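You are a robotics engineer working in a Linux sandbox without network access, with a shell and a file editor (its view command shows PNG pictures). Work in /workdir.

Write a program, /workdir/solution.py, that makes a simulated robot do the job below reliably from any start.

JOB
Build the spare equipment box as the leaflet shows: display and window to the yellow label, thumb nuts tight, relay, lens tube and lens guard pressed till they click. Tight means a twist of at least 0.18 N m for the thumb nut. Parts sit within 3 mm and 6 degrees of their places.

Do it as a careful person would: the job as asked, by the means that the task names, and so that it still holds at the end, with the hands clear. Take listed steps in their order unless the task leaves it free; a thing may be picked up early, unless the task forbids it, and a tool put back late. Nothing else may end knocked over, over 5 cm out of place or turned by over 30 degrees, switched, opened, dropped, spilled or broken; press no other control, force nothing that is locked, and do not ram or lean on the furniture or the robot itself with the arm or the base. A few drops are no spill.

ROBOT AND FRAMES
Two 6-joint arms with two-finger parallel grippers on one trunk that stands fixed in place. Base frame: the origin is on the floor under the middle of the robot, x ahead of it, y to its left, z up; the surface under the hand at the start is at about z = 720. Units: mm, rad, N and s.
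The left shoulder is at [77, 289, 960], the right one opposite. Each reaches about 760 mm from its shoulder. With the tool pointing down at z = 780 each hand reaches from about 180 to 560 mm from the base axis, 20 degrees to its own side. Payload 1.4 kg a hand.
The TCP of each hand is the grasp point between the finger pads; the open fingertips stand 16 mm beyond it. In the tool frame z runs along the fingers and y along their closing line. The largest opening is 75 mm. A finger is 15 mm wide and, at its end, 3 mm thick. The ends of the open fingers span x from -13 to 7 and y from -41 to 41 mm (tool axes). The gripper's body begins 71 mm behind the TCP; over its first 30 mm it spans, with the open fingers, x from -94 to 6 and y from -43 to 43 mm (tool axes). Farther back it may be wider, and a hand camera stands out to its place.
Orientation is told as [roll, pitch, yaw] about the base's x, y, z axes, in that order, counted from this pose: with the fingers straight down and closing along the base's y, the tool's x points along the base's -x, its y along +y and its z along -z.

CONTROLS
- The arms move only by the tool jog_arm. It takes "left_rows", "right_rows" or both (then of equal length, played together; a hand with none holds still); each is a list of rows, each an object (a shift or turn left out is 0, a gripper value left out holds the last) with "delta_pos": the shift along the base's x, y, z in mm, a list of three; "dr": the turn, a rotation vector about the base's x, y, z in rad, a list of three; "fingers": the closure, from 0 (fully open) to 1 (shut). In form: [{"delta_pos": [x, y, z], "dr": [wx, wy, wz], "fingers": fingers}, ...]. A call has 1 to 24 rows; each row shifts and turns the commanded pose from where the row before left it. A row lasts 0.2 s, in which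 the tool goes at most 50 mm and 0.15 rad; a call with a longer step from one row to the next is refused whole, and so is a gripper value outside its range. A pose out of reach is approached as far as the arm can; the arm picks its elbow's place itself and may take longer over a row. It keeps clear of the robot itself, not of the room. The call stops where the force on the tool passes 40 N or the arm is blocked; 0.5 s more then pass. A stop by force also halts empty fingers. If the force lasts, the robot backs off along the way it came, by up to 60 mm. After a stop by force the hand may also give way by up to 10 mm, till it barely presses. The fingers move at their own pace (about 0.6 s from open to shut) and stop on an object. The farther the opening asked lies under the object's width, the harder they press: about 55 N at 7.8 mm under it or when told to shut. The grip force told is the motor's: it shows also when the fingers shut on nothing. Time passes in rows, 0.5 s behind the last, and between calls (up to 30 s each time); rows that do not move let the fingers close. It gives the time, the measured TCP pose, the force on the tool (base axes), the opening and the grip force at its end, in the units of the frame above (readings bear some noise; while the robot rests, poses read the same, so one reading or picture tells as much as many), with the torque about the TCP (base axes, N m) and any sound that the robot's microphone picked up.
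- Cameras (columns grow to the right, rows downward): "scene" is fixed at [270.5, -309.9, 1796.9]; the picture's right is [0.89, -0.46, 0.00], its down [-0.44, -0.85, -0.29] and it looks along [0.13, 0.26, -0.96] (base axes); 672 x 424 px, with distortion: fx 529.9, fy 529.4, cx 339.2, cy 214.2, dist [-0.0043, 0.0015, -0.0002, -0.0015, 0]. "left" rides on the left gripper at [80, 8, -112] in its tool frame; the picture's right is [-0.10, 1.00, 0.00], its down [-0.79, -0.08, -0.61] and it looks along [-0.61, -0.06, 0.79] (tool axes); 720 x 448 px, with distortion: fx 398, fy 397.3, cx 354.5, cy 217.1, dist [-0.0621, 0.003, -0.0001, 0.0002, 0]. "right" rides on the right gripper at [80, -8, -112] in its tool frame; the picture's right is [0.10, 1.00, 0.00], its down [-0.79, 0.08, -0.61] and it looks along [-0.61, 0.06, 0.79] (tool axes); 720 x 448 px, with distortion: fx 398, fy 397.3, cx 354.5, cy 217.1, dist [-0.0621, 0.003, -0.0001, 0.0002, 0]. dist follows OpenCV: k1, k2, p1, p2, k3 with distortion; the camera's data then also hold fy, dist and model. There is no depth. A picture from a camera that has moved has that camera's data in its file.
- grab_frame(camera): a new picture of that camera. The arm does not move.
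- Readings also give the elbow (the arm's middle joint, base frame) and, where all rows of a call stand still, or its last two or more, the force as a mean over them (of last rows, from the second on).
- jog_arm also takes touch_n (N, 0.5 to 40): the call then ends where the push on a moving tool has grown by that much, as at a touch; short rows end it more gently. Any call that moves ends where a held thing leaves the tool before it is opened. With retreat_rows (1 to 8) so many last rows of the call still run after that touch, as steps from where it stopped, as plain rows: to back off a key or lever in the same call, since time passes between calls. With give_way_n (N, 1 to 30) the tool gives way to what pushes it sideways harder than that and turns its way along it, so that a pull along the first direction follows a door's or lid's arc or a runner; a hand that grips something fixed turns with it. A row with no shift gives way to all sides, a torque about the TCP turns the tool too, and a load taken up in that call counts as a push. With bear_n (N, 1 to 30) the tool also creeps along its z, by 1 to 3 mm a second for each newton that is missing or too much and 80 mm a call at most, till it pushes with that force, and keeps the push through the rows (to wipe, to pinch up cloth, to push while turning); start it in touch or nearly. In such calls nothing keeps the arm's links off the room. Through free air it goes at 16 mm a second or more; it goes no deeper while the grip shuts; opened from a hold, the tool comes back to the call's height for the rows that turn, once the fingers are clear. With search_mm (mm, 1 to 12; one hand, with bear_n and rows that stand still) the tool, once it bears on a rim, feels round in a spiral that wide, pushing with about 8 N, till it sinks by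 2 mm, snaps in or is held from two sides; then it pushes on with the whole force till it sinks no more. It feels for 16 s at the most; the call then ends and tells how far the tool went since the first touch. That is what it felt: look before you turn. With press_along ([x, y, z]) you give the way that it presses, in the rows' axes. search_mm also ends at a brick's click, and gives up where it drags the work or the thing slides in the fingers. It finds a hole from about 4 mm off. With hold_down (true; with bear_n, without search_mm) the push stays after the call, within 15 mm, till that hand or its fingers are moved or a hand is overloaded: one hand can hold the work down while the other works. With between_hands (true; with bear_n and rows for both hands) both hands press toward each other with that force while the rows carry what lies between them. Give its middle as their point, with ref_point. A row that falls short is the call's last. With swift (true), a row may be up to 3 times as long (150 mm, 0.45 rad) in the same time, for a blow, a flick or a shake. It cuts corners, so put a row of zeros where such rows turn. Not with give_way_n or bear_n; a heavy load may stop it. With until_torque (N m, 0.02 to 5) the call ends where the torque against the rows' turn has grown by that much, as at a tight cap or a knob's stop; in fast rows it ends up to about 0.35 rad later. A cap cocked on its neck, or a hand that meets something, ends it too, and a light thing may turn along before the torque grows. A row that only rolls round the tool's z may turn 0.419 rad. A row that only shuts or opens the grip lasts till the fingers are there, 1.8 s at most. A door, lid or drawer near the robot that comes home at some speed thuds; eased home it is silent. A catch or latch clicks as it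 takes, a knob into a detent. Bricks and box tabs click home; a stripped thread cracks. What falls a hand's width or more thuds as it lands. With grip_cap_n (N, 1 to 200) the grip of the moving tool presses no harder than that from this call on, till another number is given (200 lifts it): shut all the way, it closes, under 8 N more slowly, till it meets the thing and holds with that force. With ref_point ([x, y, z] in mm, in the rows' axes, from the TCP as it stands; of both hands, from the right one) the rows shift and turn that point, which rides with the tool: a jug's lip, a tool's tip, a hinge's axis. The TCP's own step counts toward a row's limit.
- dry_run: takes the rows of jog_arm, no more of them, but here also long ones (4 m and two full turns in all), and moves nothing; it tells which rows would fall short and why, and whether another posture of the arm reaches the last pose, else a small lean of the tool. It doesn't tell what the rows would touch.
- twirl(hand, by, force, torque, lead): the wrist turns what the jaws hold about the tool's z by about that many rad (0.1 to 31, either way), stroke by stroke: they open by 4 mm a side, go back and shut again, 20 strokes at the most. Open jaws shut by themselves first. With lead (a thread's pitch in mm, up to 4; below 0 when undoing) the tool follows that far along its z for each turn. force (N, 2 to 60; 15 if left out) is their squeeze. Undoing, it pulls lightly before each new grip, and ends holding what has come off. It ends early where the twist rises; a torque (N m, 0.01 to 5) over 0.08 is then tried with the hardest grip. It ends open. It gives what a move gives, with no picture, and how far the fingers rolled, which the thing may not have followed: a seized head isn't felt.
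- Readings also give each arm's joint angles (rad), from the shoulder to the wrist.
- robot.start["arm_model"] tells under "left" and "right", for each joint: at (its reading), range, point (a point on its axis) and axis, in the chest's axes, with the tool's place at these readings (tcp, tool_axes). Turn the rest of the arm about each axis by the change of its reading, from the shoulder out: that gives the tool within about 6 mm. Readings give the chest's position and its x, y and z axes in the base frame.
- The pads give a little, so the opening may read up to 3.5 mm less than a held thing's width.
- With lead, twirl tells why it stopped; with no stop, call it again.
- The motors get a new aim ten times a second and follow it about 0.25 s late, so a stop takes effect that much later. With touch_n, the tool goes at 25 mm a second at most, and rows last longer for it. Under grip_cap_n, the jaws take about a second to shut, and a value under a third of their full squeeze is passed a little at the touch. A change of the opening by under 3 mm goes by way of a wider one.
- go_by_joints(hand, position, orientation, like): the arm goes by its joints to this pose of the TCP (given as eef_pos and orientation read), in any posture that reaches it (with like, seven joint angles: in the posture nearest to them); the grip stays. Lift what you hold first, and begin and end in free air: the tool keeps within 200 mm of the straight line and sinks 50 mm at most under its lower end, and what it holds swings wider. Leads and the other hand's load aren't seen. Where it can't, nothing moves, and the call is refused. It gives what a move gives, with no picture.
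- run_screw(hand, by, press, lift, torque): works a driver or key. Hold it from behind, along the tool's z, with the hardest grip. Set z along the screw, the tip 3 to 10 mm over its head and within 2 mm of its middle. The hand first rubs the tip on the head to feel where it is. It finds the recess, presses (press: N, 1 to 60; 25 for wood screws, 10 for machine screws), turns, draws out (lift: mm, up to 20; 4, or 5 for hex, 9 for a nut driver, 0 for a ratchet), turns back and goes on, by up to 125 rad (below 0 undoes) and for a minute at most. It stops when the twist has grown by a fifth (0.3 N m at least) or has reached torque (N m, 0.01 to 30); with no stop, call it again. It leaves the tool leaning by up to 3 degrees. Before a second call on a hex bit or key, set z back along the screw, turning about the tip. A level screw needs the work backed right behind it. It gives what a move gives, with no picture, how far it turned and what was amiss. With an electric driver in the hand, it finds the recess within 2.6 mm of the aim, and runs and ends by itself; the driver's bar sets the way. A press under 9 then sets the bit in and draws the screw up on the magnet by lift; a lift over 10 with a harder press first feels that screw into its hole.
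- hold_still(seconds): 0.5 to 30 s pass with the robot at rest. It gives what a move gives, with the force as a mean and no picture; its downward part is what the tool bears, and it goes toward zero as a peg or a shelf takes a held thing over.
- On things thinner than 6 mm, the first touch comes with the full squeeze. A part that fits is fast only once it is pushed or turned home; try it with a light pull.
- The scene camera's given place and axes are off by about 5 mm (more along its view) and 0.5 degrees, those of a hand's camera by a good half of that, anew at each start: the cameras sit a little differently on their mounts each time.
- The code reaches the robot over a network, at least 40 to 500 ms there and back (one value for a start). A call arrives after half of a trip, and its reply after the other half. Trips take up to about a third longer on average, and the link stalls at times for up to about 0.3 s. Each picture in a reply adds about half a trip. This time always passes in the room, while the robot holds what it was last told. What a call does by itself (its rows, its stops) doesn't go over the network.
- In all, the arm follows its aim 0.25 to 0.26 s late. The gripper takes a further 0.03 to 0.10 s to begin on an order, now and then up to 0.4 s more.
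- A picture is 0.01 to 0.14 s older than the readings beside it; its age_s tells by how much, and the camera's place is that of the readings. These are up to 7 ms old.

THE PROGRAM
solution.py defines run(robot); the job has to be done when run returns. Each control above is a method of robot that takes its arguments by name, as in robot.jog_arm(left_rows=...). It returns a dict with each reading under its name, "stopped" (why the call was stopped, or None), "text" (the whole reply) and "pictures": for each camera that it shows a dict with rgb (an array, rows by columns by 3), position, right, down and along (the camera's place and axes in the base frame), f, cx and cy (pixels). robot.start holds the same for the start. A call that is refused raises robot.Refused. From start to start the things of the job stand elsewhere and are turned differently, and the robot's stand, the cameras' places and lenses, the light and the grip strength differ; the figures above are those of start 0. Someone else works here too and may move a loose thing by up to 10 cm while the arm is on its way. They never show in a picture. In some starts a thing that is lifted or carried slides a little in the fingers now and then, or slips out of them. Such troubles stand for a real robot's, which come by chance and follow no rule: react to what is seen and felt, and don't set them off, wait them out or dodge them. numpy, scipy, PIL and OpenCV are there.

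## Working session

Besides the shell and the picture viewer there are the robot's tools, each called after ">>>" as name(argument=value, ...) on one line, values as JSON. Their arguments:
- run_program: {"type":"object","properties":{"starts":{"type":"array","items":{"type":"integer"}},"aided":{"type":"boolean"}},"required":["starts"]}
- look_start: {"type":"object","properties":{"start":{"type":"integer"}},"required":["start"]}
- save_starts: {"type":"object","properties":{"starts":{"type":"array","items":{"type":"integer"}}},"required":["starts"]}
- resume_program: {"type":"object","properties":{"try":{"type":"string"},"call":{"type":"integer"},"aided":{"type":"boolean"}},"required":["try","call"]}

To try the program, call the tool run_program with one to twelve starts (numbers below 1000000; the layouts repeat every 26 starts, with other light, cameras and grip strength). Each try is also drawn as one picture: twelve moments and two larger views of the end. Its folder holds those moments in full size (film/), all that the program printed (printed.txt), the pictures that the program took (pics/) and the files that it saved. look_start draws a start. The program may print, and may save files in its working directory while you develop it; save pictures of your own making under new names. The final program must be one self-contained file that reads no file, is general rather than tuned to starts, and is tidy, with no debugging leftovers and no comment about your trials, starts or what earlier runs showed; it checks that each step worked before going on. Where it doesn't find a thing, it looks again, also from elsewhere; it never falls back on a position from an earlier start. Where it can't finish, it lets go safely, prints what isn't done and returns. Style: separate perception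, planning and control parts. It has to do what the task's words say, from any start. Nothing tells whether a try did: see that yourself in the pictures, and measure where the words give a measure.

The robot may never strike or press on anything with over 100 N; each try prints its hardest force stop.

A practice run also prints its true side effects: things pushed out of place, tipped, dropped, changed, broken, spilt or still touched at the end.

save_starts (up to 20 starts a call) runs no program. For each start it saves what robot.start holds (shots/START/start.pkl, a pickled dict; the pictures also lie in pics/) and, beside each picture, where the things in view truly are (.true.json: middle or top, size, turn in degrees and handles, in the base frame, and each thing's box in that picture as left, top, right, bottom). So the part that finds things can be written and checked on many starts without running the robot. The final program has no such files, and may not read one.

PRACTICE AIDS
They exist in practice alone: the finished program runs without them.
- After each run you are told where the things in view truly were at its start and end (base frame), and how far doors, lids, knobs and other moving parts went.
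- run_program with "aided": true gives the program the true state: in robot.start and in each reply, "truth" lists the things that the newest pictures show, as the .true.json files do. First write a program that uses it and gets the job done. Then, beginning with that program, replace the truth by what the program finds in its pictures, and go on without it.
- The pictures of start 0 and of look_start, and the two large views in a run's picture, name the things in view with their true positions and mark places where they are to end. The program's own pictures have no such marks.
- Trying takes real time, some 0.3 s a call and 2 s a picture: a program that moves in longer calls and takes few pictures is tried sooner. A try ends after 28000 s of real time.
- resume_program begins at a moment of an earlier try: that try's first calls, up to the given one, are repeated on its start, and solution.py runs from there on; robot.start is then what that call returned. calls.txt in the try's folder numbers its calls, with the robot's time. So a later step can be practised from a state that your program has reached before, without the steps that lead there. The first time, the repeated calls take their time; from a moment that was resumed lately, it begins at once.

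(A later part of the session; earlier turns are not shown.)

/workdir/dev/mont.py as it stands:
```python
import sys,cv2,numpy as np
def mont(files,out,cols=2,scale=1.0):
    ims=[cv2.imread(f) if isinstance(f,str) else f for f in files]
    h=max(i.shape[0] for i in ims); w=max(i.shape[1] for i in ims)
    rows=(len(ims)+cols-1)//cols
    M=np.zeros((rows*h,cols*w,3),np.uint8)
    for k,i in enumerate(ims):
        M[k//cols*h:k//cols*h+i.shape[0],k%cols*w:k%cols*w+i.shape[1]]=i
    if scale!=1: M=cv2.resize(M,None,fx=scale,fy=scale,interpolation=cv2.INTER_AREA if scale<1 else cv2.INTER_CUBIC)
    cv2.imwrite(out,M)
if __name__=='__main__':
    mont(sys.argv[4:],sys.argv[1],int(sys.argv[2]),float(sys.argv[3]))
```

View /workdir/view/m.png

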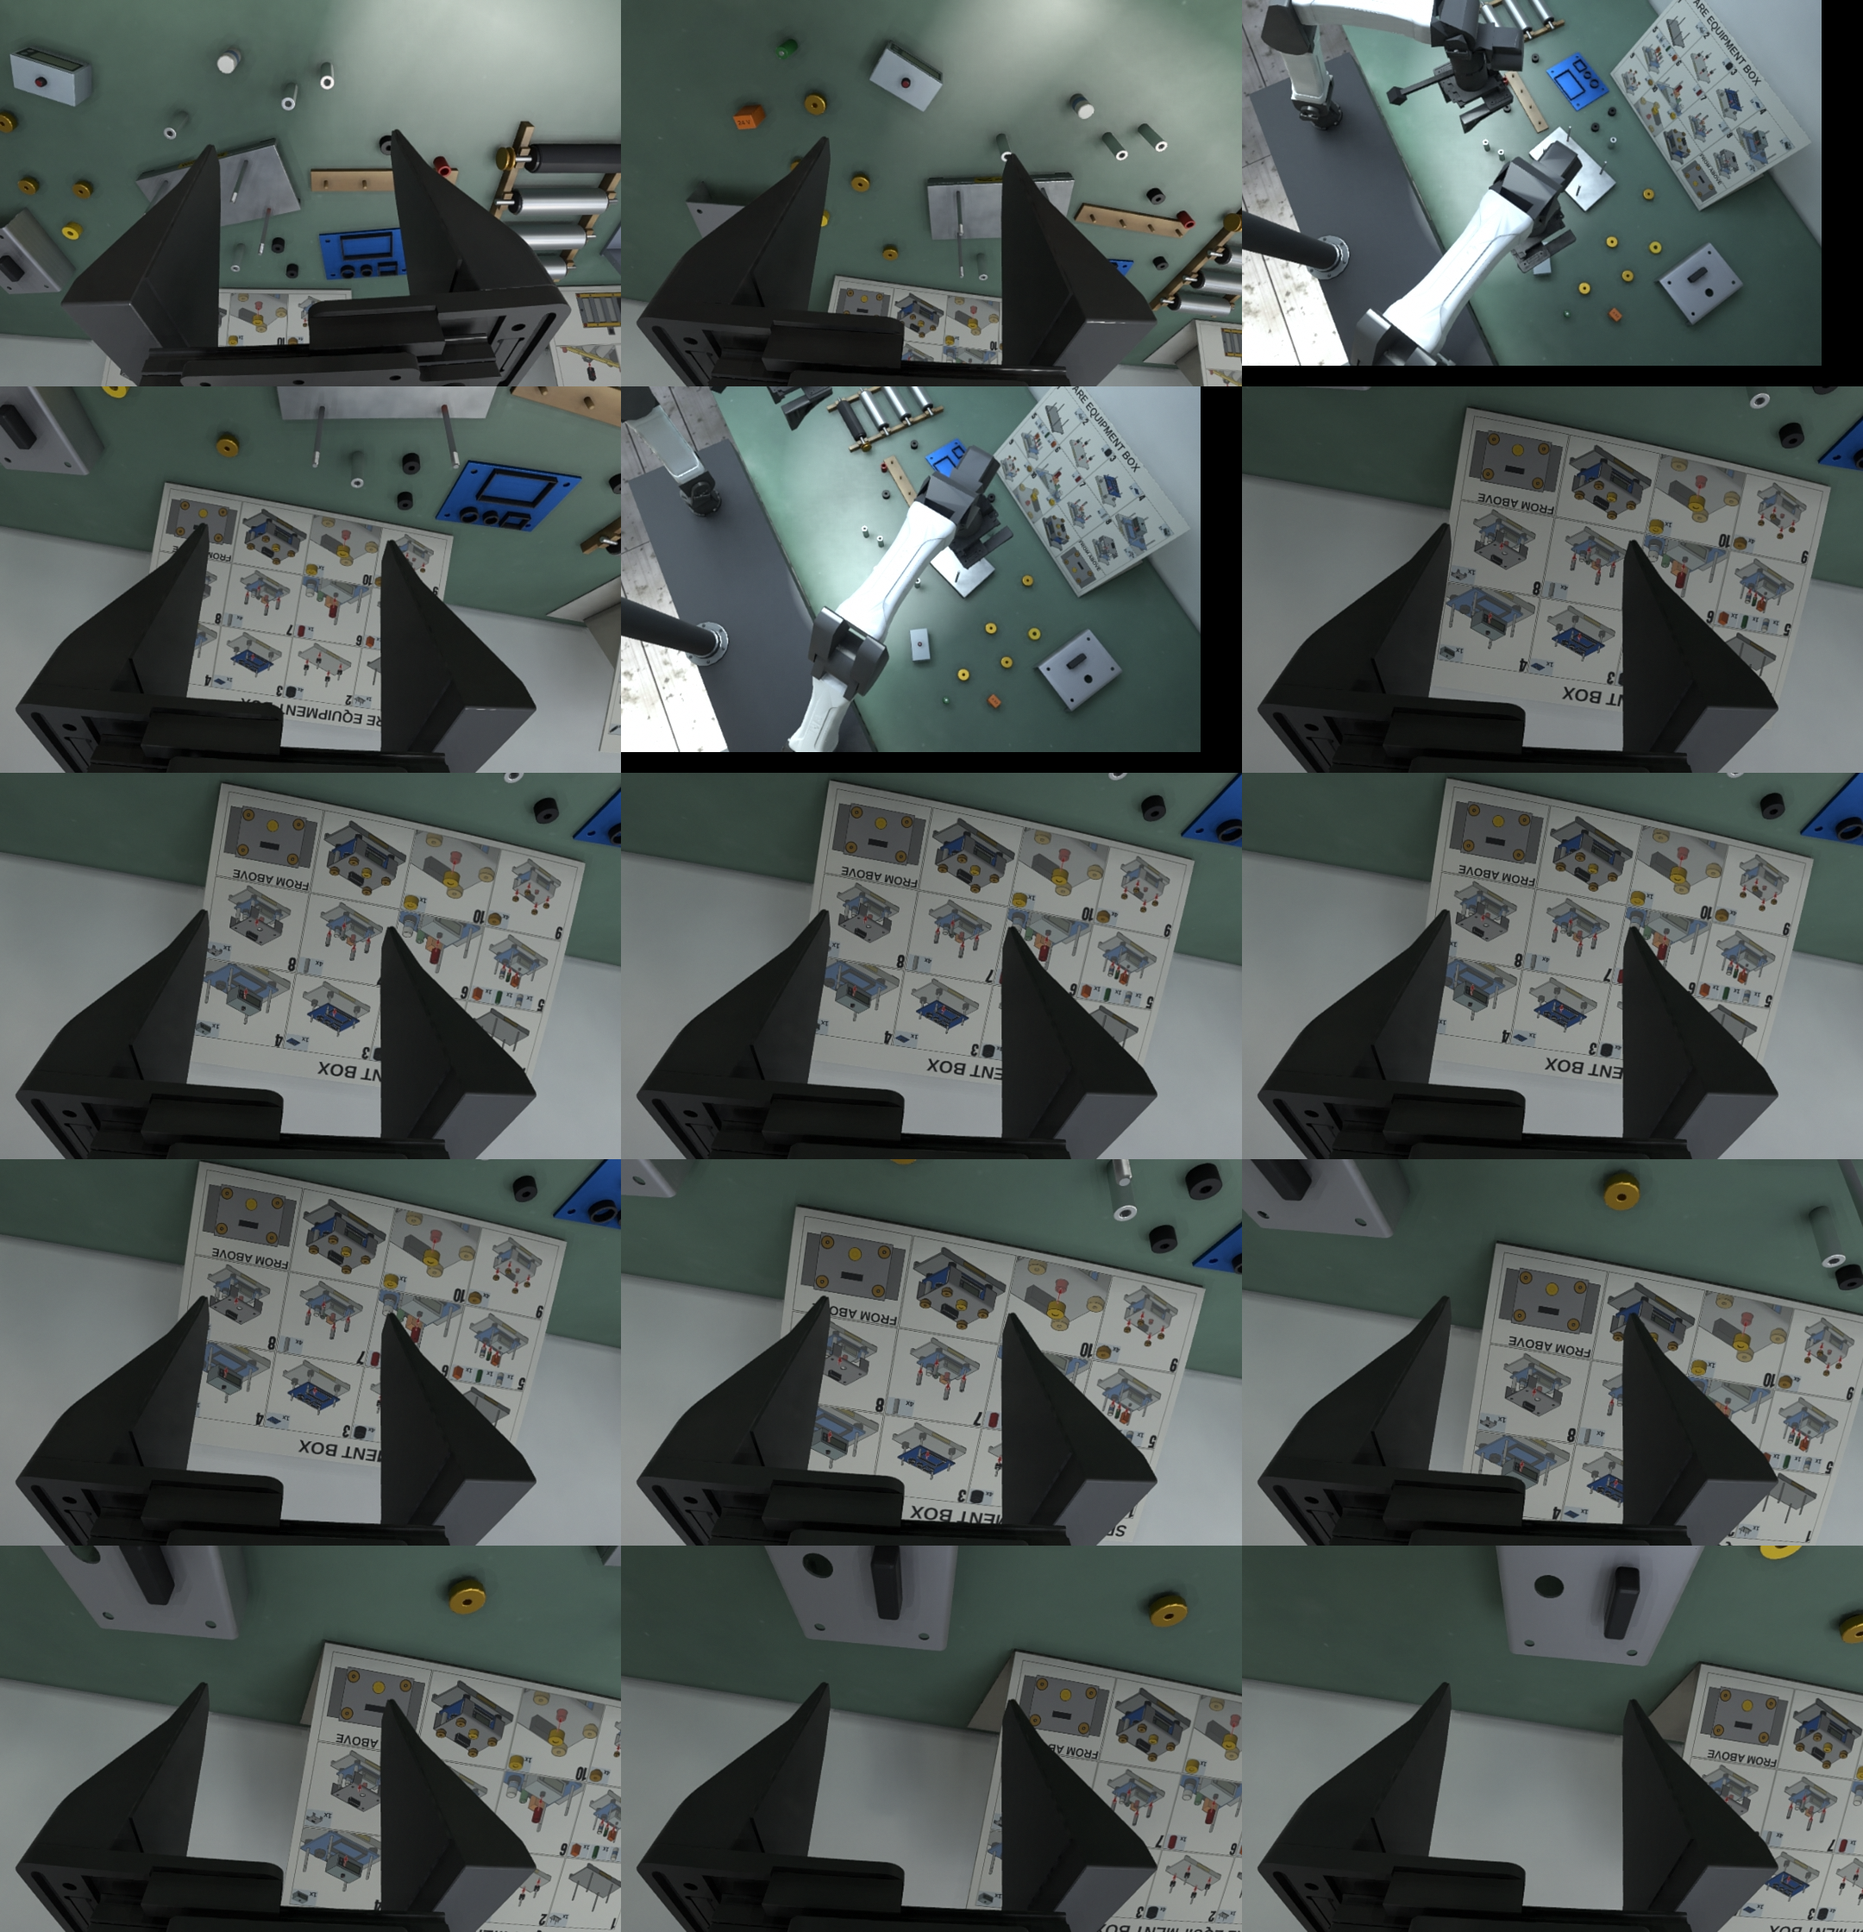

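View /workdir/runs/004_start0/film.png

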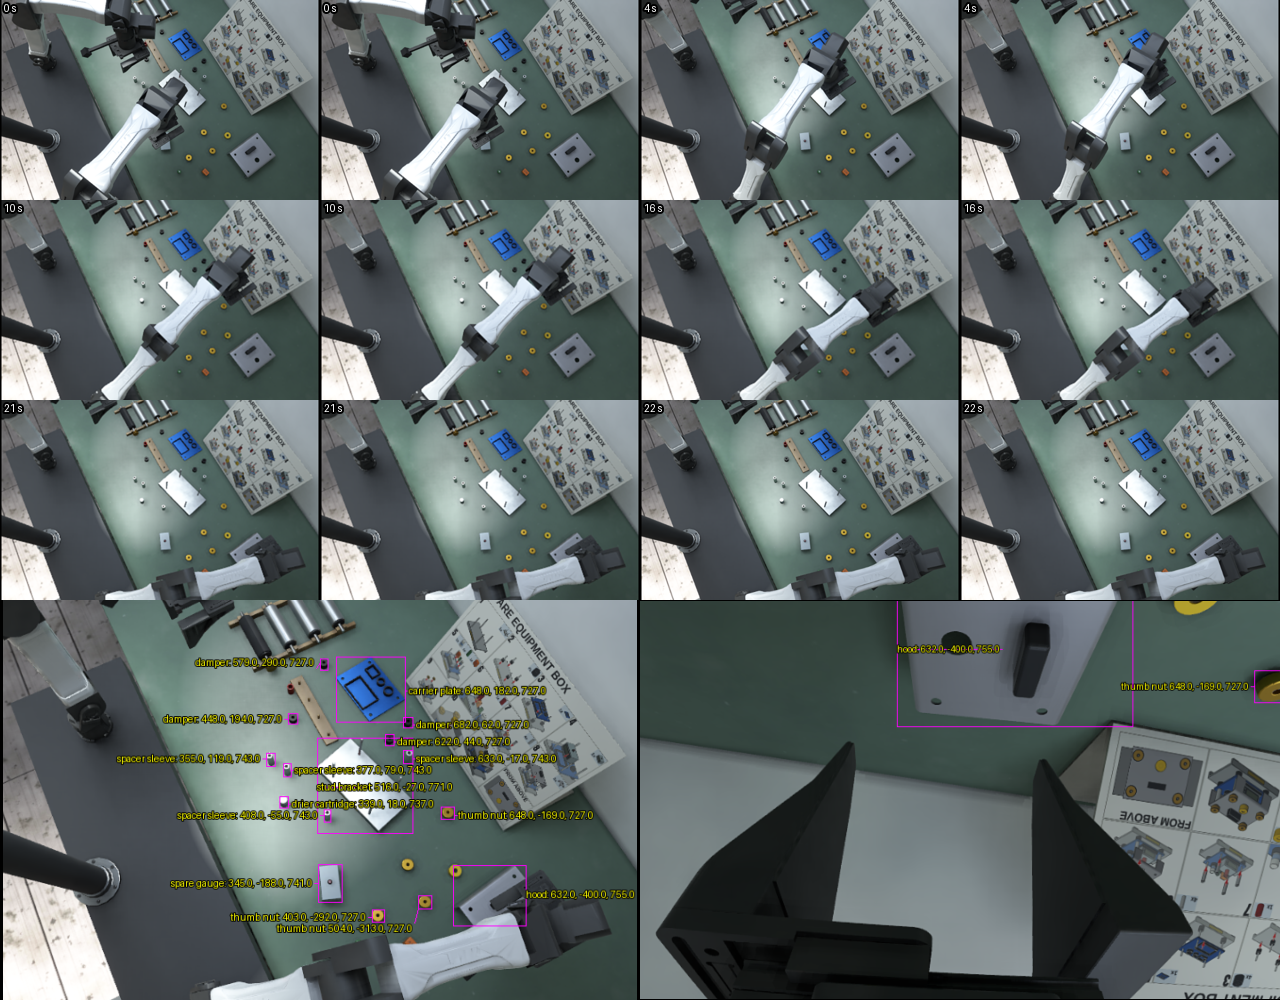

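```bash
cd /workdir; cat > dev/base0.py <<'E'
import numpy as np, cv2, pickle
from scipy.spatial.transform import Rotation as Rot
R0=np.diag([-1.,1.,-1.])
def rot_of(rpy): return Rot.from_euler('xyz',rpy).as_matrix()@R0
def ori(yaw=0,pitch=0,roll=0): return Rot.from_euler('xyz',[roll,pitch,yaw]).as_matrix()@R0
class Arm:
    def __init__(s,robot,side):
        s.r=robot; s.side=side; s.upd(robot.start); s.cp=s.p.copy(); s.cR=s.R.copy()
    def upd(s,o):
        s.o=o; s.p=np.array(o[s.side+'_eef_pos'],float); s.R=rot_of(o[s.side+'_orientation'])
    def jog(s,rows,**k):
        o=s.r.jog_arm(**{s.side+'_rows':rows},**k); s.upd(o); return o
    def go(s,p,R=None,step=45,fingers=None,**k):
        p=np.array(p,float); R=s.cR if R is None else R
        d=p-s.p; w=Rot.from_matrix(R@s.R.T).as_rotvec()
        n=int(max(1,np.ceil(np.linalg.norm(d)/step),np.ceil(np.linalg.norm(w)/0.14)))
        rows=[{'delta_pos':list(d/n),'dr':list(w/n)} for i in range(n)]
        if fingers is not None: rows[0]['fingers']=fingers
        for i in range(0,n,24): o=s.jog(rows[i:i+24],**k)
        s.cp=p; s.cR=R
        print(s.side,'cmd',p.round(1),'got',s.p,'rot err',np.degrees(Rot.from_matrix(s.R@R.T).as_rotvec()).round(1),'F',o[s.side+'_ft_force'],o['stopped'],o[s.side+'_joint angles'])
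        for l in o['text'].split('\n'):
            if not l.startswith(('left_','right_','chest','t:')) and 'joints allow' not in l: print('   >',l)
        return o
E
cat dev/base0.py > solution.py; cat >> solution.py <<'E'
def run(robot):
    L=Arm(robot,'left'); R=Arm(robot,'right')
    o=L.go([300,400,1000],ori())
    o=R.go([480,-80,980],ori(pitch=-0.4))
    for z,x,pitch in ((990,720,-0.9),(930,720,-0.9),(870,710,-0.9),(830,690,-0.8)):
      for y in ((-180,-100,-20,60) if z in (990,870) else (60,-20,-100,-180)):
        R.go([x,y,z],ori(pitch=pitch,yaw=0.3))
        robot.grab_frame(camera='right')
E
python3 - <<'E'
import cv2
i=cv2.imread('/workdir/runs/004_start0/pics/017_right.png')[40:400,160:700][::-1,::-1]
cv2.imwrite('/workdir/view/a.png',cv2.resize(cv2.convertScaleAbs(i,alpha=1.6),None,fx=3,fy=3,interpolation=cv2.INTER_CUBIC))
E
```

```text
(no output)
```

View /workdir/view/a.png

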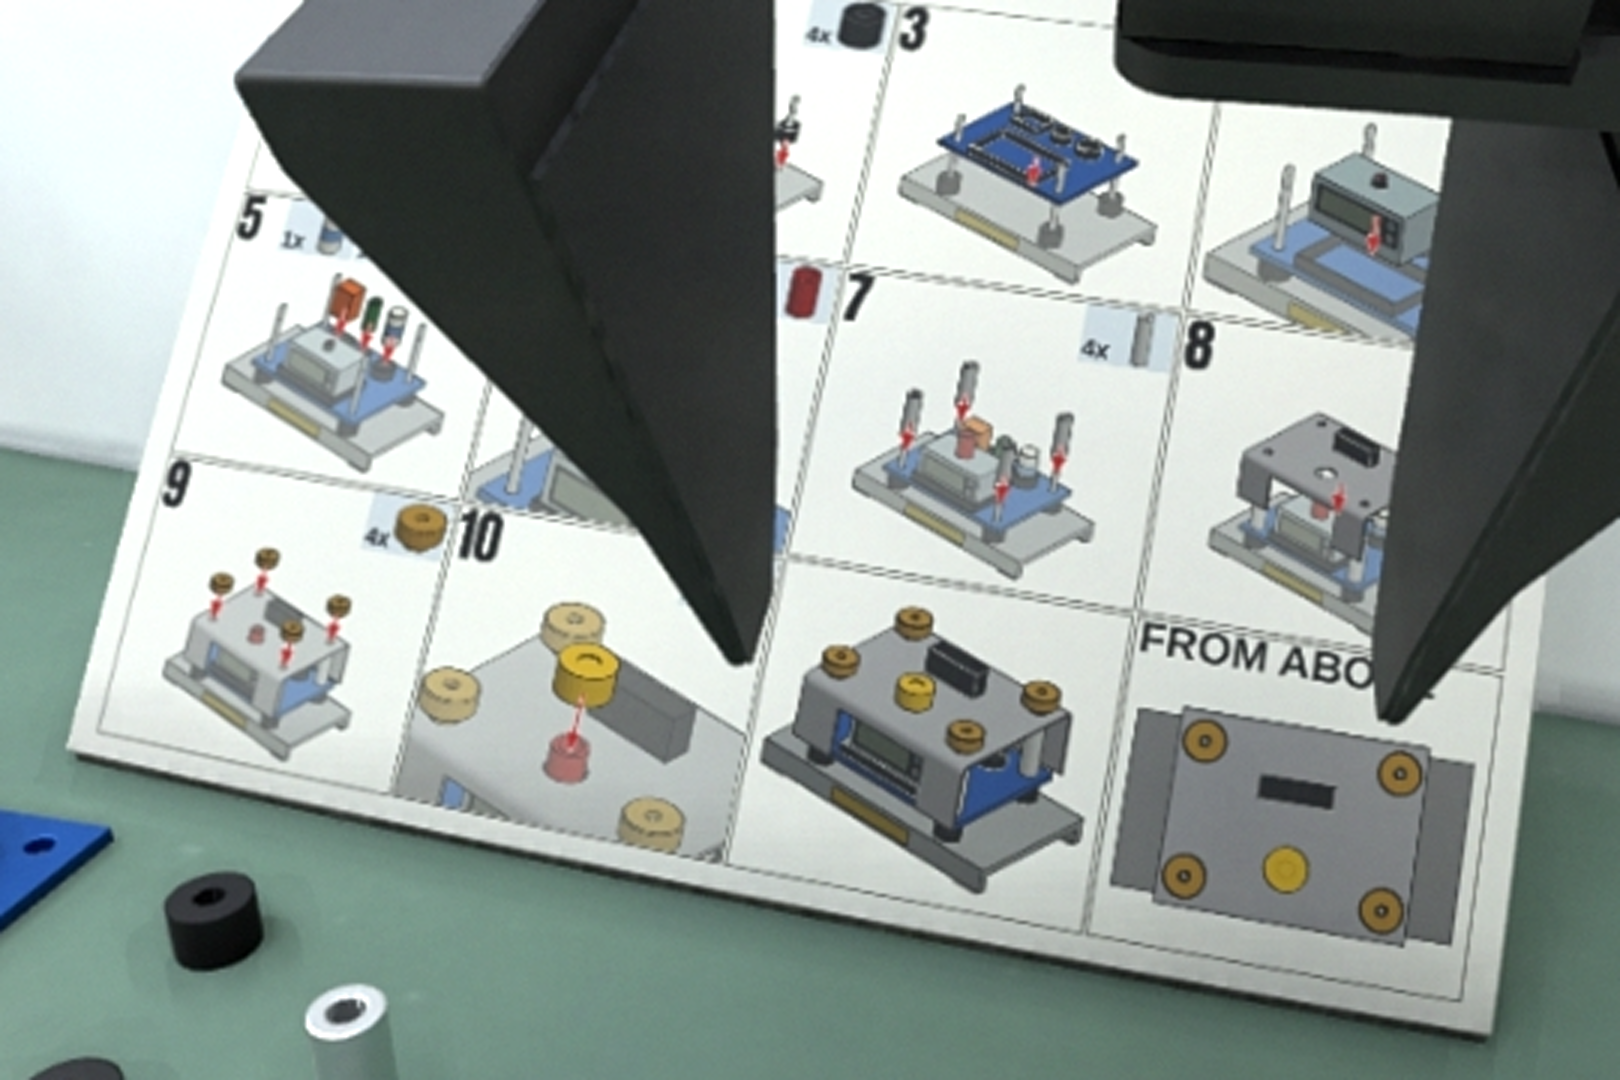

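>>> run_program(starts=[0])

```text
start 0: the program ran to its end; ended at 31 s after 34 calls; force stops 0; side effects: none; picture: runs/005_start0/film.png
truly, at the start (base frame, mm): stud bracket middle [516.0, -27.0, 771.0], turned -75.0 degrees; damper middle [579.0, 290.0, 727.0], turned -71.0 degrees; spacer sleeve middle [633.0, -17.0, 743.0], turned -149.0 degrees; damper middle [448.0, 194.0, 727.0], turned 136.0 degrees; spacer sleeve middle [355.0, 119.0, 743.0], turned 65.0 degrees; damper middle [682.0, 62.0, 727.0], turned 154.0 degrees; spacer sleeve middle [408.0, -55.0, 743.0], turned 110.0 degrees; damper middle [622.0, 44.0, 727.0], turned -6.0 degrees; spacer sleeve middle [377.0, 79.0, 743.0], turned -165.0 degrees; carrier plate middle [648.0, 182.0, 727.0], turned -84.0 degrees; spare gauge middle [345.0, -188.0, 741.0], turned -112.0 degrees; backup cell middle [341.0, -322.0, 737.0], turned 29.0 degrees; drier cartridge middle [339.0, 18.0, 737.0], turned -12.0 degrees; hood middle [632.0, -400.0, 755.0], turned 7.0 degrees; thumb nut middle [648.0, -169.0, 727.0], turned 39.0 degrees; thumb nut middle [504.0, -313.0, 727.0], turned 85.0 degrees
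truly, at the end (base frame, mm): stud bracket middle [516.0, -27.0, 771.0], turned -75.0 degrees; damper middle [579.0, 290.0, 727.0], turned -71.0 degrees; spacer sleeve middle [633.0, -17.0, 743.0], turned -149.0 degrees; damper middle [448.0, 194.0, 727.0], turned 136.0 degrees; spacer sleeve middle [355.0, 119.0, 743.0], turned 65.0 degrees; damper middle [682.0, 62.0, 727.0], turned 154.0 degrees; spacer sleeve middle [408.0, -55.0, 743.0], turned 110.0 degrees; damper middle [622.0, 44.0, 727.0], turned -6.0 degrees; spacer sleeve middle [377.0, 79.0, 743.0], turned -165.0 degrees; carrier plate middle [648.0, 182.0, 727.0], turned -84.0 degrees; spare gauge middle [345.0, -188.0, 741.0], turned -112.0 degrees; backup cell middle [341.0, -322.0, 737.0], turned 29.0 degrees; drier cartridge middle [339.0, 18.0, 737.0], turned -12.0 degrees; hood middle [632.0, -400.0, 755.0], turned 7.0 degrees; thumb nut middle [504.0, -313.0, 727.0], turned 85.0 degrees; thumb nut middle [403.0, -292.0, 727.0], turned 135.0 degrees
rm is stretched; short by 35.0 mm and 0.017 rad)
right cmd [720. -20. 930.] got [ 673.2 -131.   974.5] rot err [-0.8  4.7 -2.5] F [1.1, -0.2, -2.0] None [0.269, 1.147, 0.0, 0.244, 0.934, 1.574, 0.016]
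   > right hand out of reach, approached as far as the arm can: row 1 (row 1: the arm is stretched; short by 24.0 mm and 0.017 rad)
right cmd [ 720. -100.  930.] got [ 680.7 -126.6  970.5] rot err [-0.4  3.4 -2.4] F [-0.4, -0.3, 1.0] None [0.272, 1.166, 0.0, 0.239, 0.895, 1.576, 0.016]
   > right hand out of reach, approached as far as the arm can: row 1 (row 1: the arm is stretched; short by 25.0 mm and 0.035 rad)
right cmd [ 720. -180.  930.] got [ 723.5 -179.3  938.8] rot err [ 0.3 -1.4 -0.4] F [-1.7, -0.4, 1.5] None [0.161, 1.19, 0.0, 0.377, 0.653, 1.468, -0.082]
right cmd [ 710. -180.  870.] got [ 706.8 -180.7  859.8] rot err [-0.2  1.2  0.1] F [10.0, 1.4, -1.0] None [0.161, 1.08, 0.0, 0.878, 0.312, 1.461, -0.089]
right cmd [ 710. -100.  870.] got [709.7 -99.7 869.7] rot err [0.1 0.1 0.4] F [-9.0, -3.2, 0.1] None [0.297, 1.21, 0.0, 0.599, 0.435, 1.562, -0.005]
right cmd [710. -20. 870.] got [709.7 -69.2 874.9] rot err [ 0.4 -0.8  0.4] F [-6.0, -2.7, 0.3] None [0.347, 1.316, 0.0, 0.375, 0.536, 1.6, 0.026]
   > right hand out of reach, approached as far as the arm can: row 1 (row 1: the arm is stretched; short by 11.0 mm and 0.0 rad)
right cmd [710.  60. 870.] got [705.8 -61.2 869.7] rot err [ 0.1 -0.1  0.3] F [0.3, 0.4, 2.1] None [0.363, 1.361, 0.0, 0.298, 0.579, 1.616, 0.037]
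   > right hand out of reach, approached as far as the arm can: row 1 (row 1: the arm is stretched; short by 32.0 mm and 0.0 rad)
right cmd [690.  60. 830.] got [703.5 -57.2 865.4] rot err [ 1.7 -5.4  0.3] F [4.3, 2.1, -1.4] None [0.37, 1.337, 0.0, 0.361, 0.546, 1.621, 0.04]
   > right hand out of reach, approached as far as the arm can: row 1 (row 1: the arm is stretched; short by 39.0 mm and 0.035 rad)
right cmd [690. -20. 830.] got [701.  -54.8 862.9] rot err [ 1.5 -4.8  0.1] F [2.4, 0.7, -2.1] None [0.377, 1.363, 0.0, 0.309, 0.583, 1.628, 0.047]
   > right hand out of reach, approached as far as the arm can: row 1 (row 1: the arm is stretched; short by 22.0 mm and 0.035 rad)
right cmd [ 690. -100.  830.] got [ 687.2 -101.   822. ] rot err [-0.5  1.  -0.1] F [9.7, 3.5, -1.6] None [0.309, 1.232, 0.0, 0.674, 0.454, 1.581, 0.005]
right cmd [ 690. -180.  830.] got [ 692.1 -176.8  836.6] rot err [ 0.6 -0.9  0.1] F [5.3, 1.2, -0.2] None [0.173, 1.079, 0.0, 0.939, 0.311, 1.473, -0.084]
```

```bash
cd /workdir; ls runs/005_start0/pics/*right.png | wc -l; python3 - <<'E'
import cv2,glob,sys
sys.path.insert(0,'dev')
from mont import mont
fs=sorted(glob.glob('runs/005_start0/pics/*right.png'))[1:]
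ims=[]
for f in fs:
    i=cv2.convertScaleAbs(cv2.imread(f)[::-1,::-1].copy(),alpha=1.5); cv2.putText(i,f[-13:],(10,30),0,0.8,(0,0,255),2); ims.append(i)
mont(ims,'view/m.png',4,0.55)
E
```

```text
17
```

View /workdir/view/m.png

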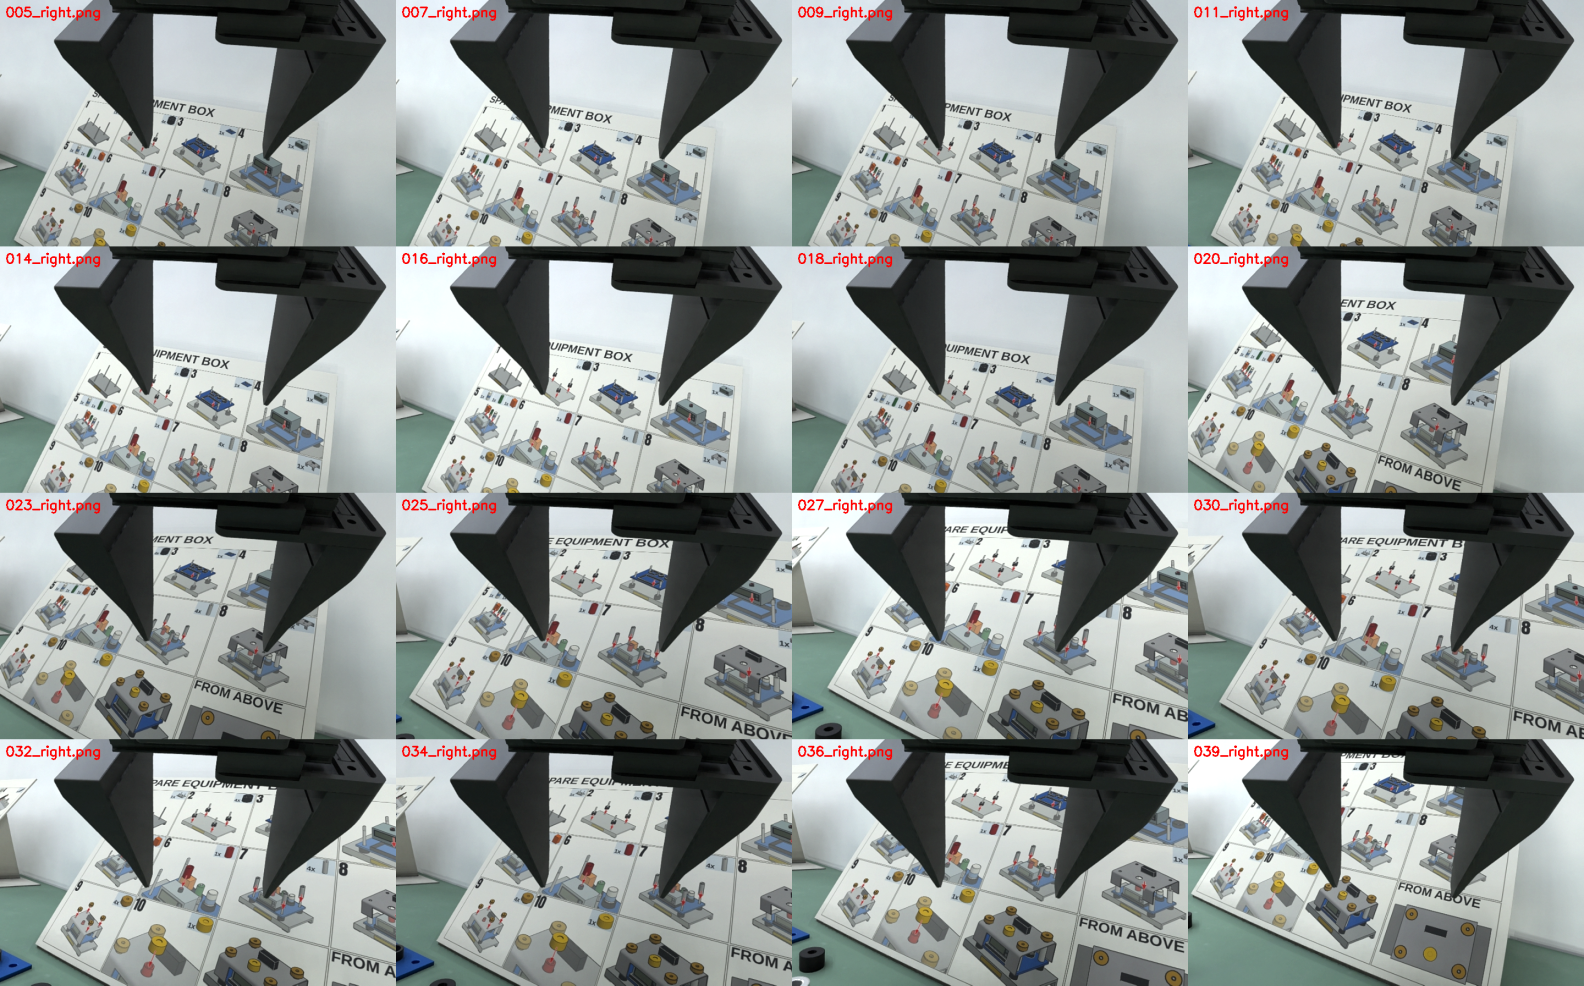

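```bash
cd /workdir; python3 - <<'E'
import cv2
i=cv2.imread('/workdir/runs/005_start0/pics/016_right.png')[::-1,::-1][170:448,80:630]
cv2.imwrite('/workdir/view/a.png',cv2.resize(cv2.convertScaleAbs(i,alpha=1.5),None,fx=3.4,fy=3.4,interpolation=cv2.INTER_CUBIC))
E
```

```text
(no output)
```

View /workdir/view/a.png

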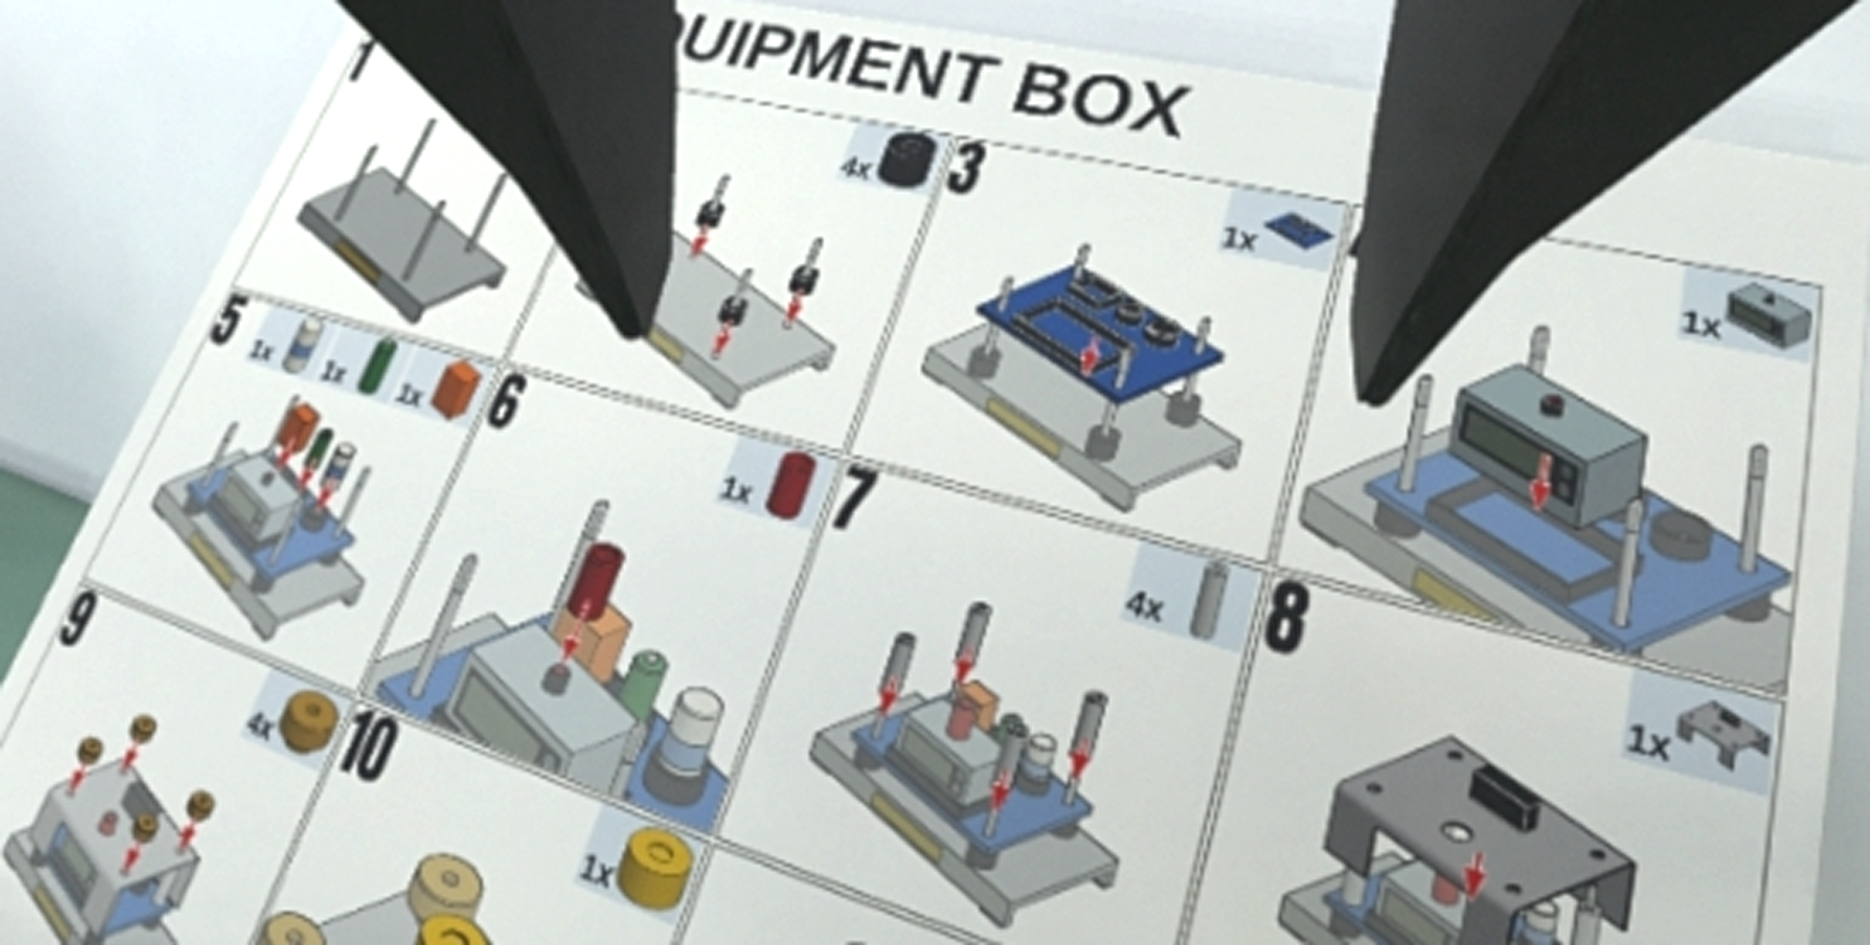

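```bash
cd /workdir
cat > dev/k0.py <<'E'
import pickle,numpy as np
from scipy.spatial.transform import Rotation as Rot
np.set_printoptions(precision=4,suppress=True,linewidth=160)
for s in (0,1,6):
  st=pickle.load(open(f'shots/{s}/start.pkl','rb'))
  for side in ('left','right'):
    m=st['arm_model'][side]
    P=np.array(m['point']);A=np.array(m['axis']);q=np.array(m['at']);t=np.array(m['tcp']);T=np.array(m['tool_axes'])
    T=T.T
    for i in range(7):
        if i==2: continue
        R=Rot.from_rotvec(-A[i]/np.linalg.norm(A[i])*q[i]).as_matrix()
        for j in range(i+1,7):
            P[j]=P[i]+R@(P[j]-P[i]); A[j]=R@A[j]
        t=P[i]+R@(t-P[i]); T=R@T
    print(s,side); print(np.c_[P,A].round(2)); print(t,T.round(3).tolist())
E
python3 dev/k0.py | head -40
```

```text
0 left
[[ 60.   300.   -40.9    0.     0.    -1.  ]
 [ 80.06 299.95   0.     0.     1.     0.  ]
 [ 80.06 299.95   0.     0.     0.     0.  ]
 [ 80.01 299.98 264.02   0.     1.    -0.  ]
 [ 20.07 299.98 509.03   0.     1.     0.  ]
 [-19.42 300.07 583.01  -1.     0.    -0.  ]
 [ 20.06 264.75 582.99   0.     1.    -0.  ]]
[ 64.0767 133.7549 582.967 ] [[1.0, -0.0, -0.0], [-0.0, -0.0, -1.0], [0.0, 1.0, 0.0]]
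0 right
[[  60.   -300.    -40.9     0.      0.      1.  ]
 [  79.99 -299.93    0.      0.      1.      0.  ]
 [  79.99 -299.93    0.      0.      0.      0.  ]
 [  80.06 -299.95  263.98    0.      1.      0.  ]
 [  20.08 -299.99  508.88    0.      1.     -0.  ]
 [ -19.47 -299.94  582.87    1.     -0.      0.  ]
 [  20.07 -264.63  582.96    0.      1.     -0.  ]]
[  64.0342 -133.6505  582.892 ] [[1.0, 0.0, 0.0], [-0.0, 0.0, 1.0], [0.0, -1.0, -0.0]]
1 left
[[ 60.   300.   -40.9    0.     0.    -1.  ]
 [ 80.   300.02   0.     0.     1.     0.  ]
 [ 80.   300.02   0.     0.     0.     0.  ]
 [ 80.   299.95 264.     0.     1.     0.  ]
 [ 19.96 300.02 508.96   0.     1.     0.  ]
 [-19.51 300.   583.02  -1.     0.    -0.  ]
 [ 19.97 264.76 583.03   0.     1.    -0.  ]]
[ 63.9708 133.6599 582.9852] [[1.0, 0.0, -0.0], [-0.0, 0.0, -1.0], [-0.0, 1.0, 0.0]]
1 right
[[  60.   -300.    -40.9     0.      0.      1.  ]
 [  79.96 -299.98    0.     -0.      1.      0.  ]
 [  79.96 -299.98    0.      0.      0.      0.  ]
 [  79.98 -300.01  264.03   -0.      1.      0.  ]
 [  20.   -299.97  509.     -0.      1.      0.  ]
 [ -19.55 -300.01  583.06    1.      0.      0.  ]
 [  19.96 -264.76  583.05   -0.      1.      0.  ]]
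[  63.9354 -133.7175  583.0939] [[1.0, -0.0, -0.0], [0.0, 0.0, 1.0], [-0.0, -1.0, 0.0]]
6 left
[[ 60.   300.   -40.9    0.     0.    -1.  ]
 [ 80.02 299.98   0.     0.     1.     0.  ]
 [ 80.02 299.98   0.     0.     0.     0.  ]
```

```bash
cd /workdir; cat > dev/base0.py <<'E'
import numpy as np, cv2, pickle, time
from scipy.spatial.transform import Rotation as Rot
np.set_printoptions(precision=2,suppress=True,linewidth=160)
R0=np.diag([-1.,1.,-1.])
def rot_of(rpy): return Rot.from_euler('xyz',rpy).as_matrix()@R0
def ori(yaw=0,pitch=0,roll=0): return Rot.from_euler('xyz',[roll,pitch,yaw]).as_matrix()@R0
LOG=[]
def radial(side,p):
    return np.arctan2(p[1]-(300 if side=='left' else -300),p[0]-60)
class Arm:
    def __init__(s,robot,side):
        s.r=robot; s.side=side; s.upd(robot.start); s.cp=s.p.copy(); s.cR=s.R.copy()
    def upd(s,o):
        s.o=o; s.p=np.array(o[s.side+'_eef_pos'],float); s.R=rot_of(o[s.side+'_orientation'])
    def jog(s,rows,**k):
        o=s.r.jog_arm(**{s.side+'_rows':rows},**k); s.upd(o); s.say(o); return o
    def say(s,o):
        for l in o['text'].split('\n'):
            if not l.startswith(('left_','right_','chest','t:')) and 'joints allow' not in l: print('   >',l)
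    def go(s,p,R=None,step=45,fingers=None,**k):
        p=np.array(p,float); R=s.cR if R is None else R
        d=p-s.cp; w=Rot.from_matrix(R@s.cR.T).as_rotvec()
        n=int(max(1,np.ceil(np.linalg.norm(d)/step),np.ceil(np.linalg.norm(w)/0.14)))
        rows=[{'delta_pos':list(d/n),'dr':list(w/n)} for i in range(n)]
        if fingers is not None: rows[0]['fingers']=fingers
        for i in range(0,n,24): o=s.jog(rows[i:i+24],**k)
        s.cp=p; s.cR=R
        print(s.side,'cmd',p.round(1),'err',s.p-p,'rot',np.degrees(Rot.from_matrix(s.R@R.T).as_rotvec()).round(1),'F',o[s.side+'_ft_force'],'op',o[s.side+'_opening'],o['stopped'] or '')
        if o['stopped'] or 'out of reach' in o['text']: s.cp=s.p.copy(); s.cR=s.R.copy()
        return o
    def look(s,cam=None):
        cam=cam or s.side
        o=s.r.grab_frame(camera=cam)
        LOG.append(dict(cam=cam,pic=o['pictures'][cam],truth=o.get('truth'),q=s.o[s.side+'_joint angles'],p=s.p,R=s.R,opening=s.o[s.side+'_opening']))
        return o
def dump(): pickle.dump(LOG,open('log.pkl','wb'))
E
cat dev/base0.py > solution.py; cat >> solution.py <<'E'
def run(robot):
    t0=time.time()
    L=Arm(robot,'left'); R=Arm(robot,'right')
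    o=L.go([300,400,1000],ori())
    R.go([380,-100,900],ori(yaw=0.5)); R.look()
    print('fine')
    for d in ([1,0,0],[1,0,0],[1,0,0],[1,0,0],[1,0,0],[-1,0,0],[-1,0,0],[-1,0,0],[-1,0,0],[-1,0,0],[0,1,0],[0,1,0],[0,1,0],[0,1,0],[0,-1,0],[0,-1,0],[0,-1,0],[0,-1,0],[0,0,-1],[0,0,-1],[0,0,-1],[0,0,-1],[0,0,1],[0,0,1],[0,0,1],[0,0,1],[0,0,0],[0,0,0]):
        R.go(R.cp+d)
    print('real',time.time()-t0)
    R.go([430,-50,880],ori(yaw=0.6,pitch=-0.1)); R.look()
    R.go([500,-30,880],ori(yaw=0.6,pitch=-0.35)); R.look()
    R.go([440,-120,880],ori(yaw=1.2,pitch=0)); R.look()
    # stud
    a=np.radians(-75); c=np.array([516,-27.]); 
    st=c+np.array([[np.cos(a),-np.sin(a)],[np.sin(a),np.cos(a)]])@[58,-40]
    print(st)
    Rr=ori(yaw=radial('right',st),pitch=-0.2)
    R.go([*st,860],Rr); R.look()
    R.go([*st,805],Rr); R.look()
    R.go([*st,805],Rr,fingers=1); R.go(R.cp); R.look()
    R.go(R.cp+[0,-60,0],step=10); R.look()
    R.go(R.cp+[0,-60,0],step=10); R.look()
    R.go(R.cp,fingers=0.3); R.go(R.cp+[0,0,80]); R.look()
    print('real',time.time()-t0)
    dump()
E
```

```text
(no output)
```

>>> run_program(starts=[0], aided=true)

```text
start 0: the program ran to its end; ended at 55 s after 51 calls; force stops 0; side effects: none; picture: runs/006_start0/film.png
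truly, at the start (base frame, mm): stud bracket middle [516.0, -27.0, 771.0], turned -75.0 degrees; damper middle [579.0, 290.0, 727.0], turned -71.0 degrees; spacer sleeve middle [633.0, -17.0, 743.0], turned -149.0 degrees; damper middle [448.0, 194.0, 727.0], turned 136.0 degrees; spacer sleeve middle [355.0, 119.0, 743.0], turned 65.0 degrees; damper middle [682.0, 62.0, 727.0], turned 154.0 degrees; spacer sleeve middle [408.0, -55.0, 743.0], turned 110.0 degrees; damper middle [622.0, 44.0, 727.0], turned -6.0 degrees; spacer sleeve middle [377.0, 79.0, 743.0], turned -165.0 degrees; carrier plate middle [648.0, 182.0, 727.0], turned -84.0 degrees; spare gauge middle [345.0, -188.0, 741.0], turned -112.0 degrees; backup cell middle [341.0, -322.0, 737.0], turned 29.0 degrees; drier cartridge middle [339.0, 18.0, 737.0], turned -12.0 degrees; hood middle [632.0, -400.0, 755.0], turned 7.0 degrees; thumb nut middle [648.0, -169.0, 727.0], turned 39.0 degrees; thumb nut middle [504.0, -313.0, 727.0], turned 85.0 degrees
truly, at the end (base frame, mm): stud bracket middle [491.0, -127.0, 771.0], turned -48.0 degrees; damper middle [579.0, 290.0, 727.0], turned -71.0 degrees; spacer sleeve middle [633.0, -17.0, 743.0], turned -149.0 degrees; damper middle [448.0, 194.0, 727.0], turned 136.0 degrees; spacer sleeve middle [355.0, 119.0, 743.0], turned 65.0 degrees; damper middle [682.0, 62.0, 727.0], turned 154.0 degrees; spacer sleeve middle [379.0, -88.0, 743.0], turned 105.0 degrees; damper middle [622.0, 44.0, 727.0], turned -6.0 degrees; spacer sleeve middle [377.0, 79.0, 743.0], turned -165.0 degrees; carrier plate middle [648.0, 182.0, 727.0], turned -84.0 degrees; spare gauge middle [345.0, -188.0, 741.0], turned -112.0 degrees; backup cell middle [341.0, -322.0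, 737.0], turned 29.0 degrees; drier cartridge middle [339.0, 18.0, 737.0], turned -12.0 degrees; hood middle [632.0, -400.0, 755.0], turned 7.0 degrees; thumb nut middle [648.0, -169.0, 727.0], turned 39.0 degrees; thumb nut middle [504.0, -313.0, 727.0], turned 85.0 degrees
] F [-4.0, -2.9, -0.3] op 75.0 
right cmd [380. -98. 900.] err [-0.1  0.4  0.1] rot [0.  0.2 0.2] F [1.6, 1.4, 0.6] op 75.0 
right cmd [380. -99. 900.] err [ 0.   0.8 -0.3] rot [-0.   0.3  0.2] F [3.1, 1.6, -1.0] op 75.0 
right cmd [ 380. -100.  900.] err [-0.5  1.  -0.7] rot [-0.   0.3  0.1] F [2.1, 1.6, 0.5] op 75.0 
right cmd [ 380. -100.  899.] err [-1.   0.4 -0.4] rot [-0.   0.3  0.1] F [-3.2, -1.3, -0.3] op 75.0 
right cmd [ 380. -100.  898.] err [-0.1  1.   0.7] rot [0.  0.2 0.1] F [0.4, 0.1, 0.6] op 75.0 
right cmd [ 380. -100.  897.] err [-0.1  0.8  0.5] rot [0.  0.2 0.1] F [0.0, 0.8, 1.3] op 75.0 
right cmd [ 380. -100.  896.] err [-0.4  0.3  0.5] rot [-0.   0.3  0.1] F [4.3, 2.4, 0.5] op 75.0 
right cmd [ 380. -100.  897.] err [-0.3  0.7  0.2] rot [-0.   0.3  0.1] F [-1.4, -0.8, -0.1] op 75.0 
right cmd [ 380. -100.  898.] err [-0.5  1.2 -0.3] rot [0.  0.2 0.2] F [-0.1, -0.6, -1.2] op 75.0 
right cmd [ 380. -100.  899.] err [-0.9  1.2 -1.1] rot [-0.   0.3  0.2] F [-1.3, -0.4, -1.5] op 75.0 
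right cmd [ 380. -100.  900.] err [-0.6  1.2 -0.9] rot [-0.   0.3  0.2] F [-2.9, -2.4, -0.8] op 75.0 
right cmd [ 380. -100.  900.] err [-0.5  1.  -0.8] rot [-0.   0.3  0.2] F [-1.2, -0.7, -1.0] op 75.0 
right cmd [ 380. -100.  900.] err [-0.4  1.1 -0.8] rot [-0.   0.3  0.2] F [-1.8, 0.3, 0.1] op 75.0 
real 30.47974419593811
right cmd [430. -50. 880.] err [-0.3 -0.3  0.4] rot [ 0.1 -0.1 -0.3] F [-3.0, -2.0, 0.7] op 75.0 
right cmd [500. -30. 880.] err [-0.1  1.3 -0.1] rot [-0.3 -0.2 -0.2] F [-7.6, -4.2, -0.5] op 75.0 
right cmd [ 440. -120.  880.] err [-0.4  1.2 -0.1] rot [ 0.   0.1 -0.2] F [0.4, -0.1, -0.1] op 75.0 
[492.37 -93.38]
right cmd [492.4 -93.4 860. ] err [-0.47  0.68  0.8 ] rot [0.1 0.3 0.1] F [-6.8, -3.3, -0.7] op 75.0 
right cmd [492.4 -93.4 805. ] err [0.63 0.78 1.7 ] rot [ 0.   0.1 -0. ] F [-0.3, 0.0, 2.3] op 75.0 
right cmd [492.4 -93.4 805. ] err [-1.37  2.98  0.3 ] rot [1.  0.4 0.2] F [3.7, 1.2, 1.5] op 5.2 
right cmd [492.4 -93.4 805. ] err [-1.47  2.98  0.3 ] rot [1.  0.4 0.2] F [3.8, 2.0, 0.6] op 5.2 
right cmd [ 492.4 -153.4  805. ] err [ 2.23 14.28  0.5 ] rot [ 3.2 -0.8  0.3] F [3.0, 9.3, 0.4] op 5.2 
right cmd [ 492.4 -213.4  805. ] err [ 5.93 13.68 -0.2 ] rot [ 3.  -1.4  0.3] F [3.6, 7.7, -0.6] op 5.2 
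right cmd [ 492.4 -213.4  805. ] err [-0.87  1.78 -0.6 ] rot [ 0.6  0.3 -0.1] F [2.0, 0.5, -0.2] op 52.8 
right cmd [ 492.4 -213.4  885. ] err [-0.87  0.98 -0.9 ] rot [ 0.5  0.3 -0.1] F [-0.9, 0.6, -2.6] op 52.8 
real 64.8835039138794
```

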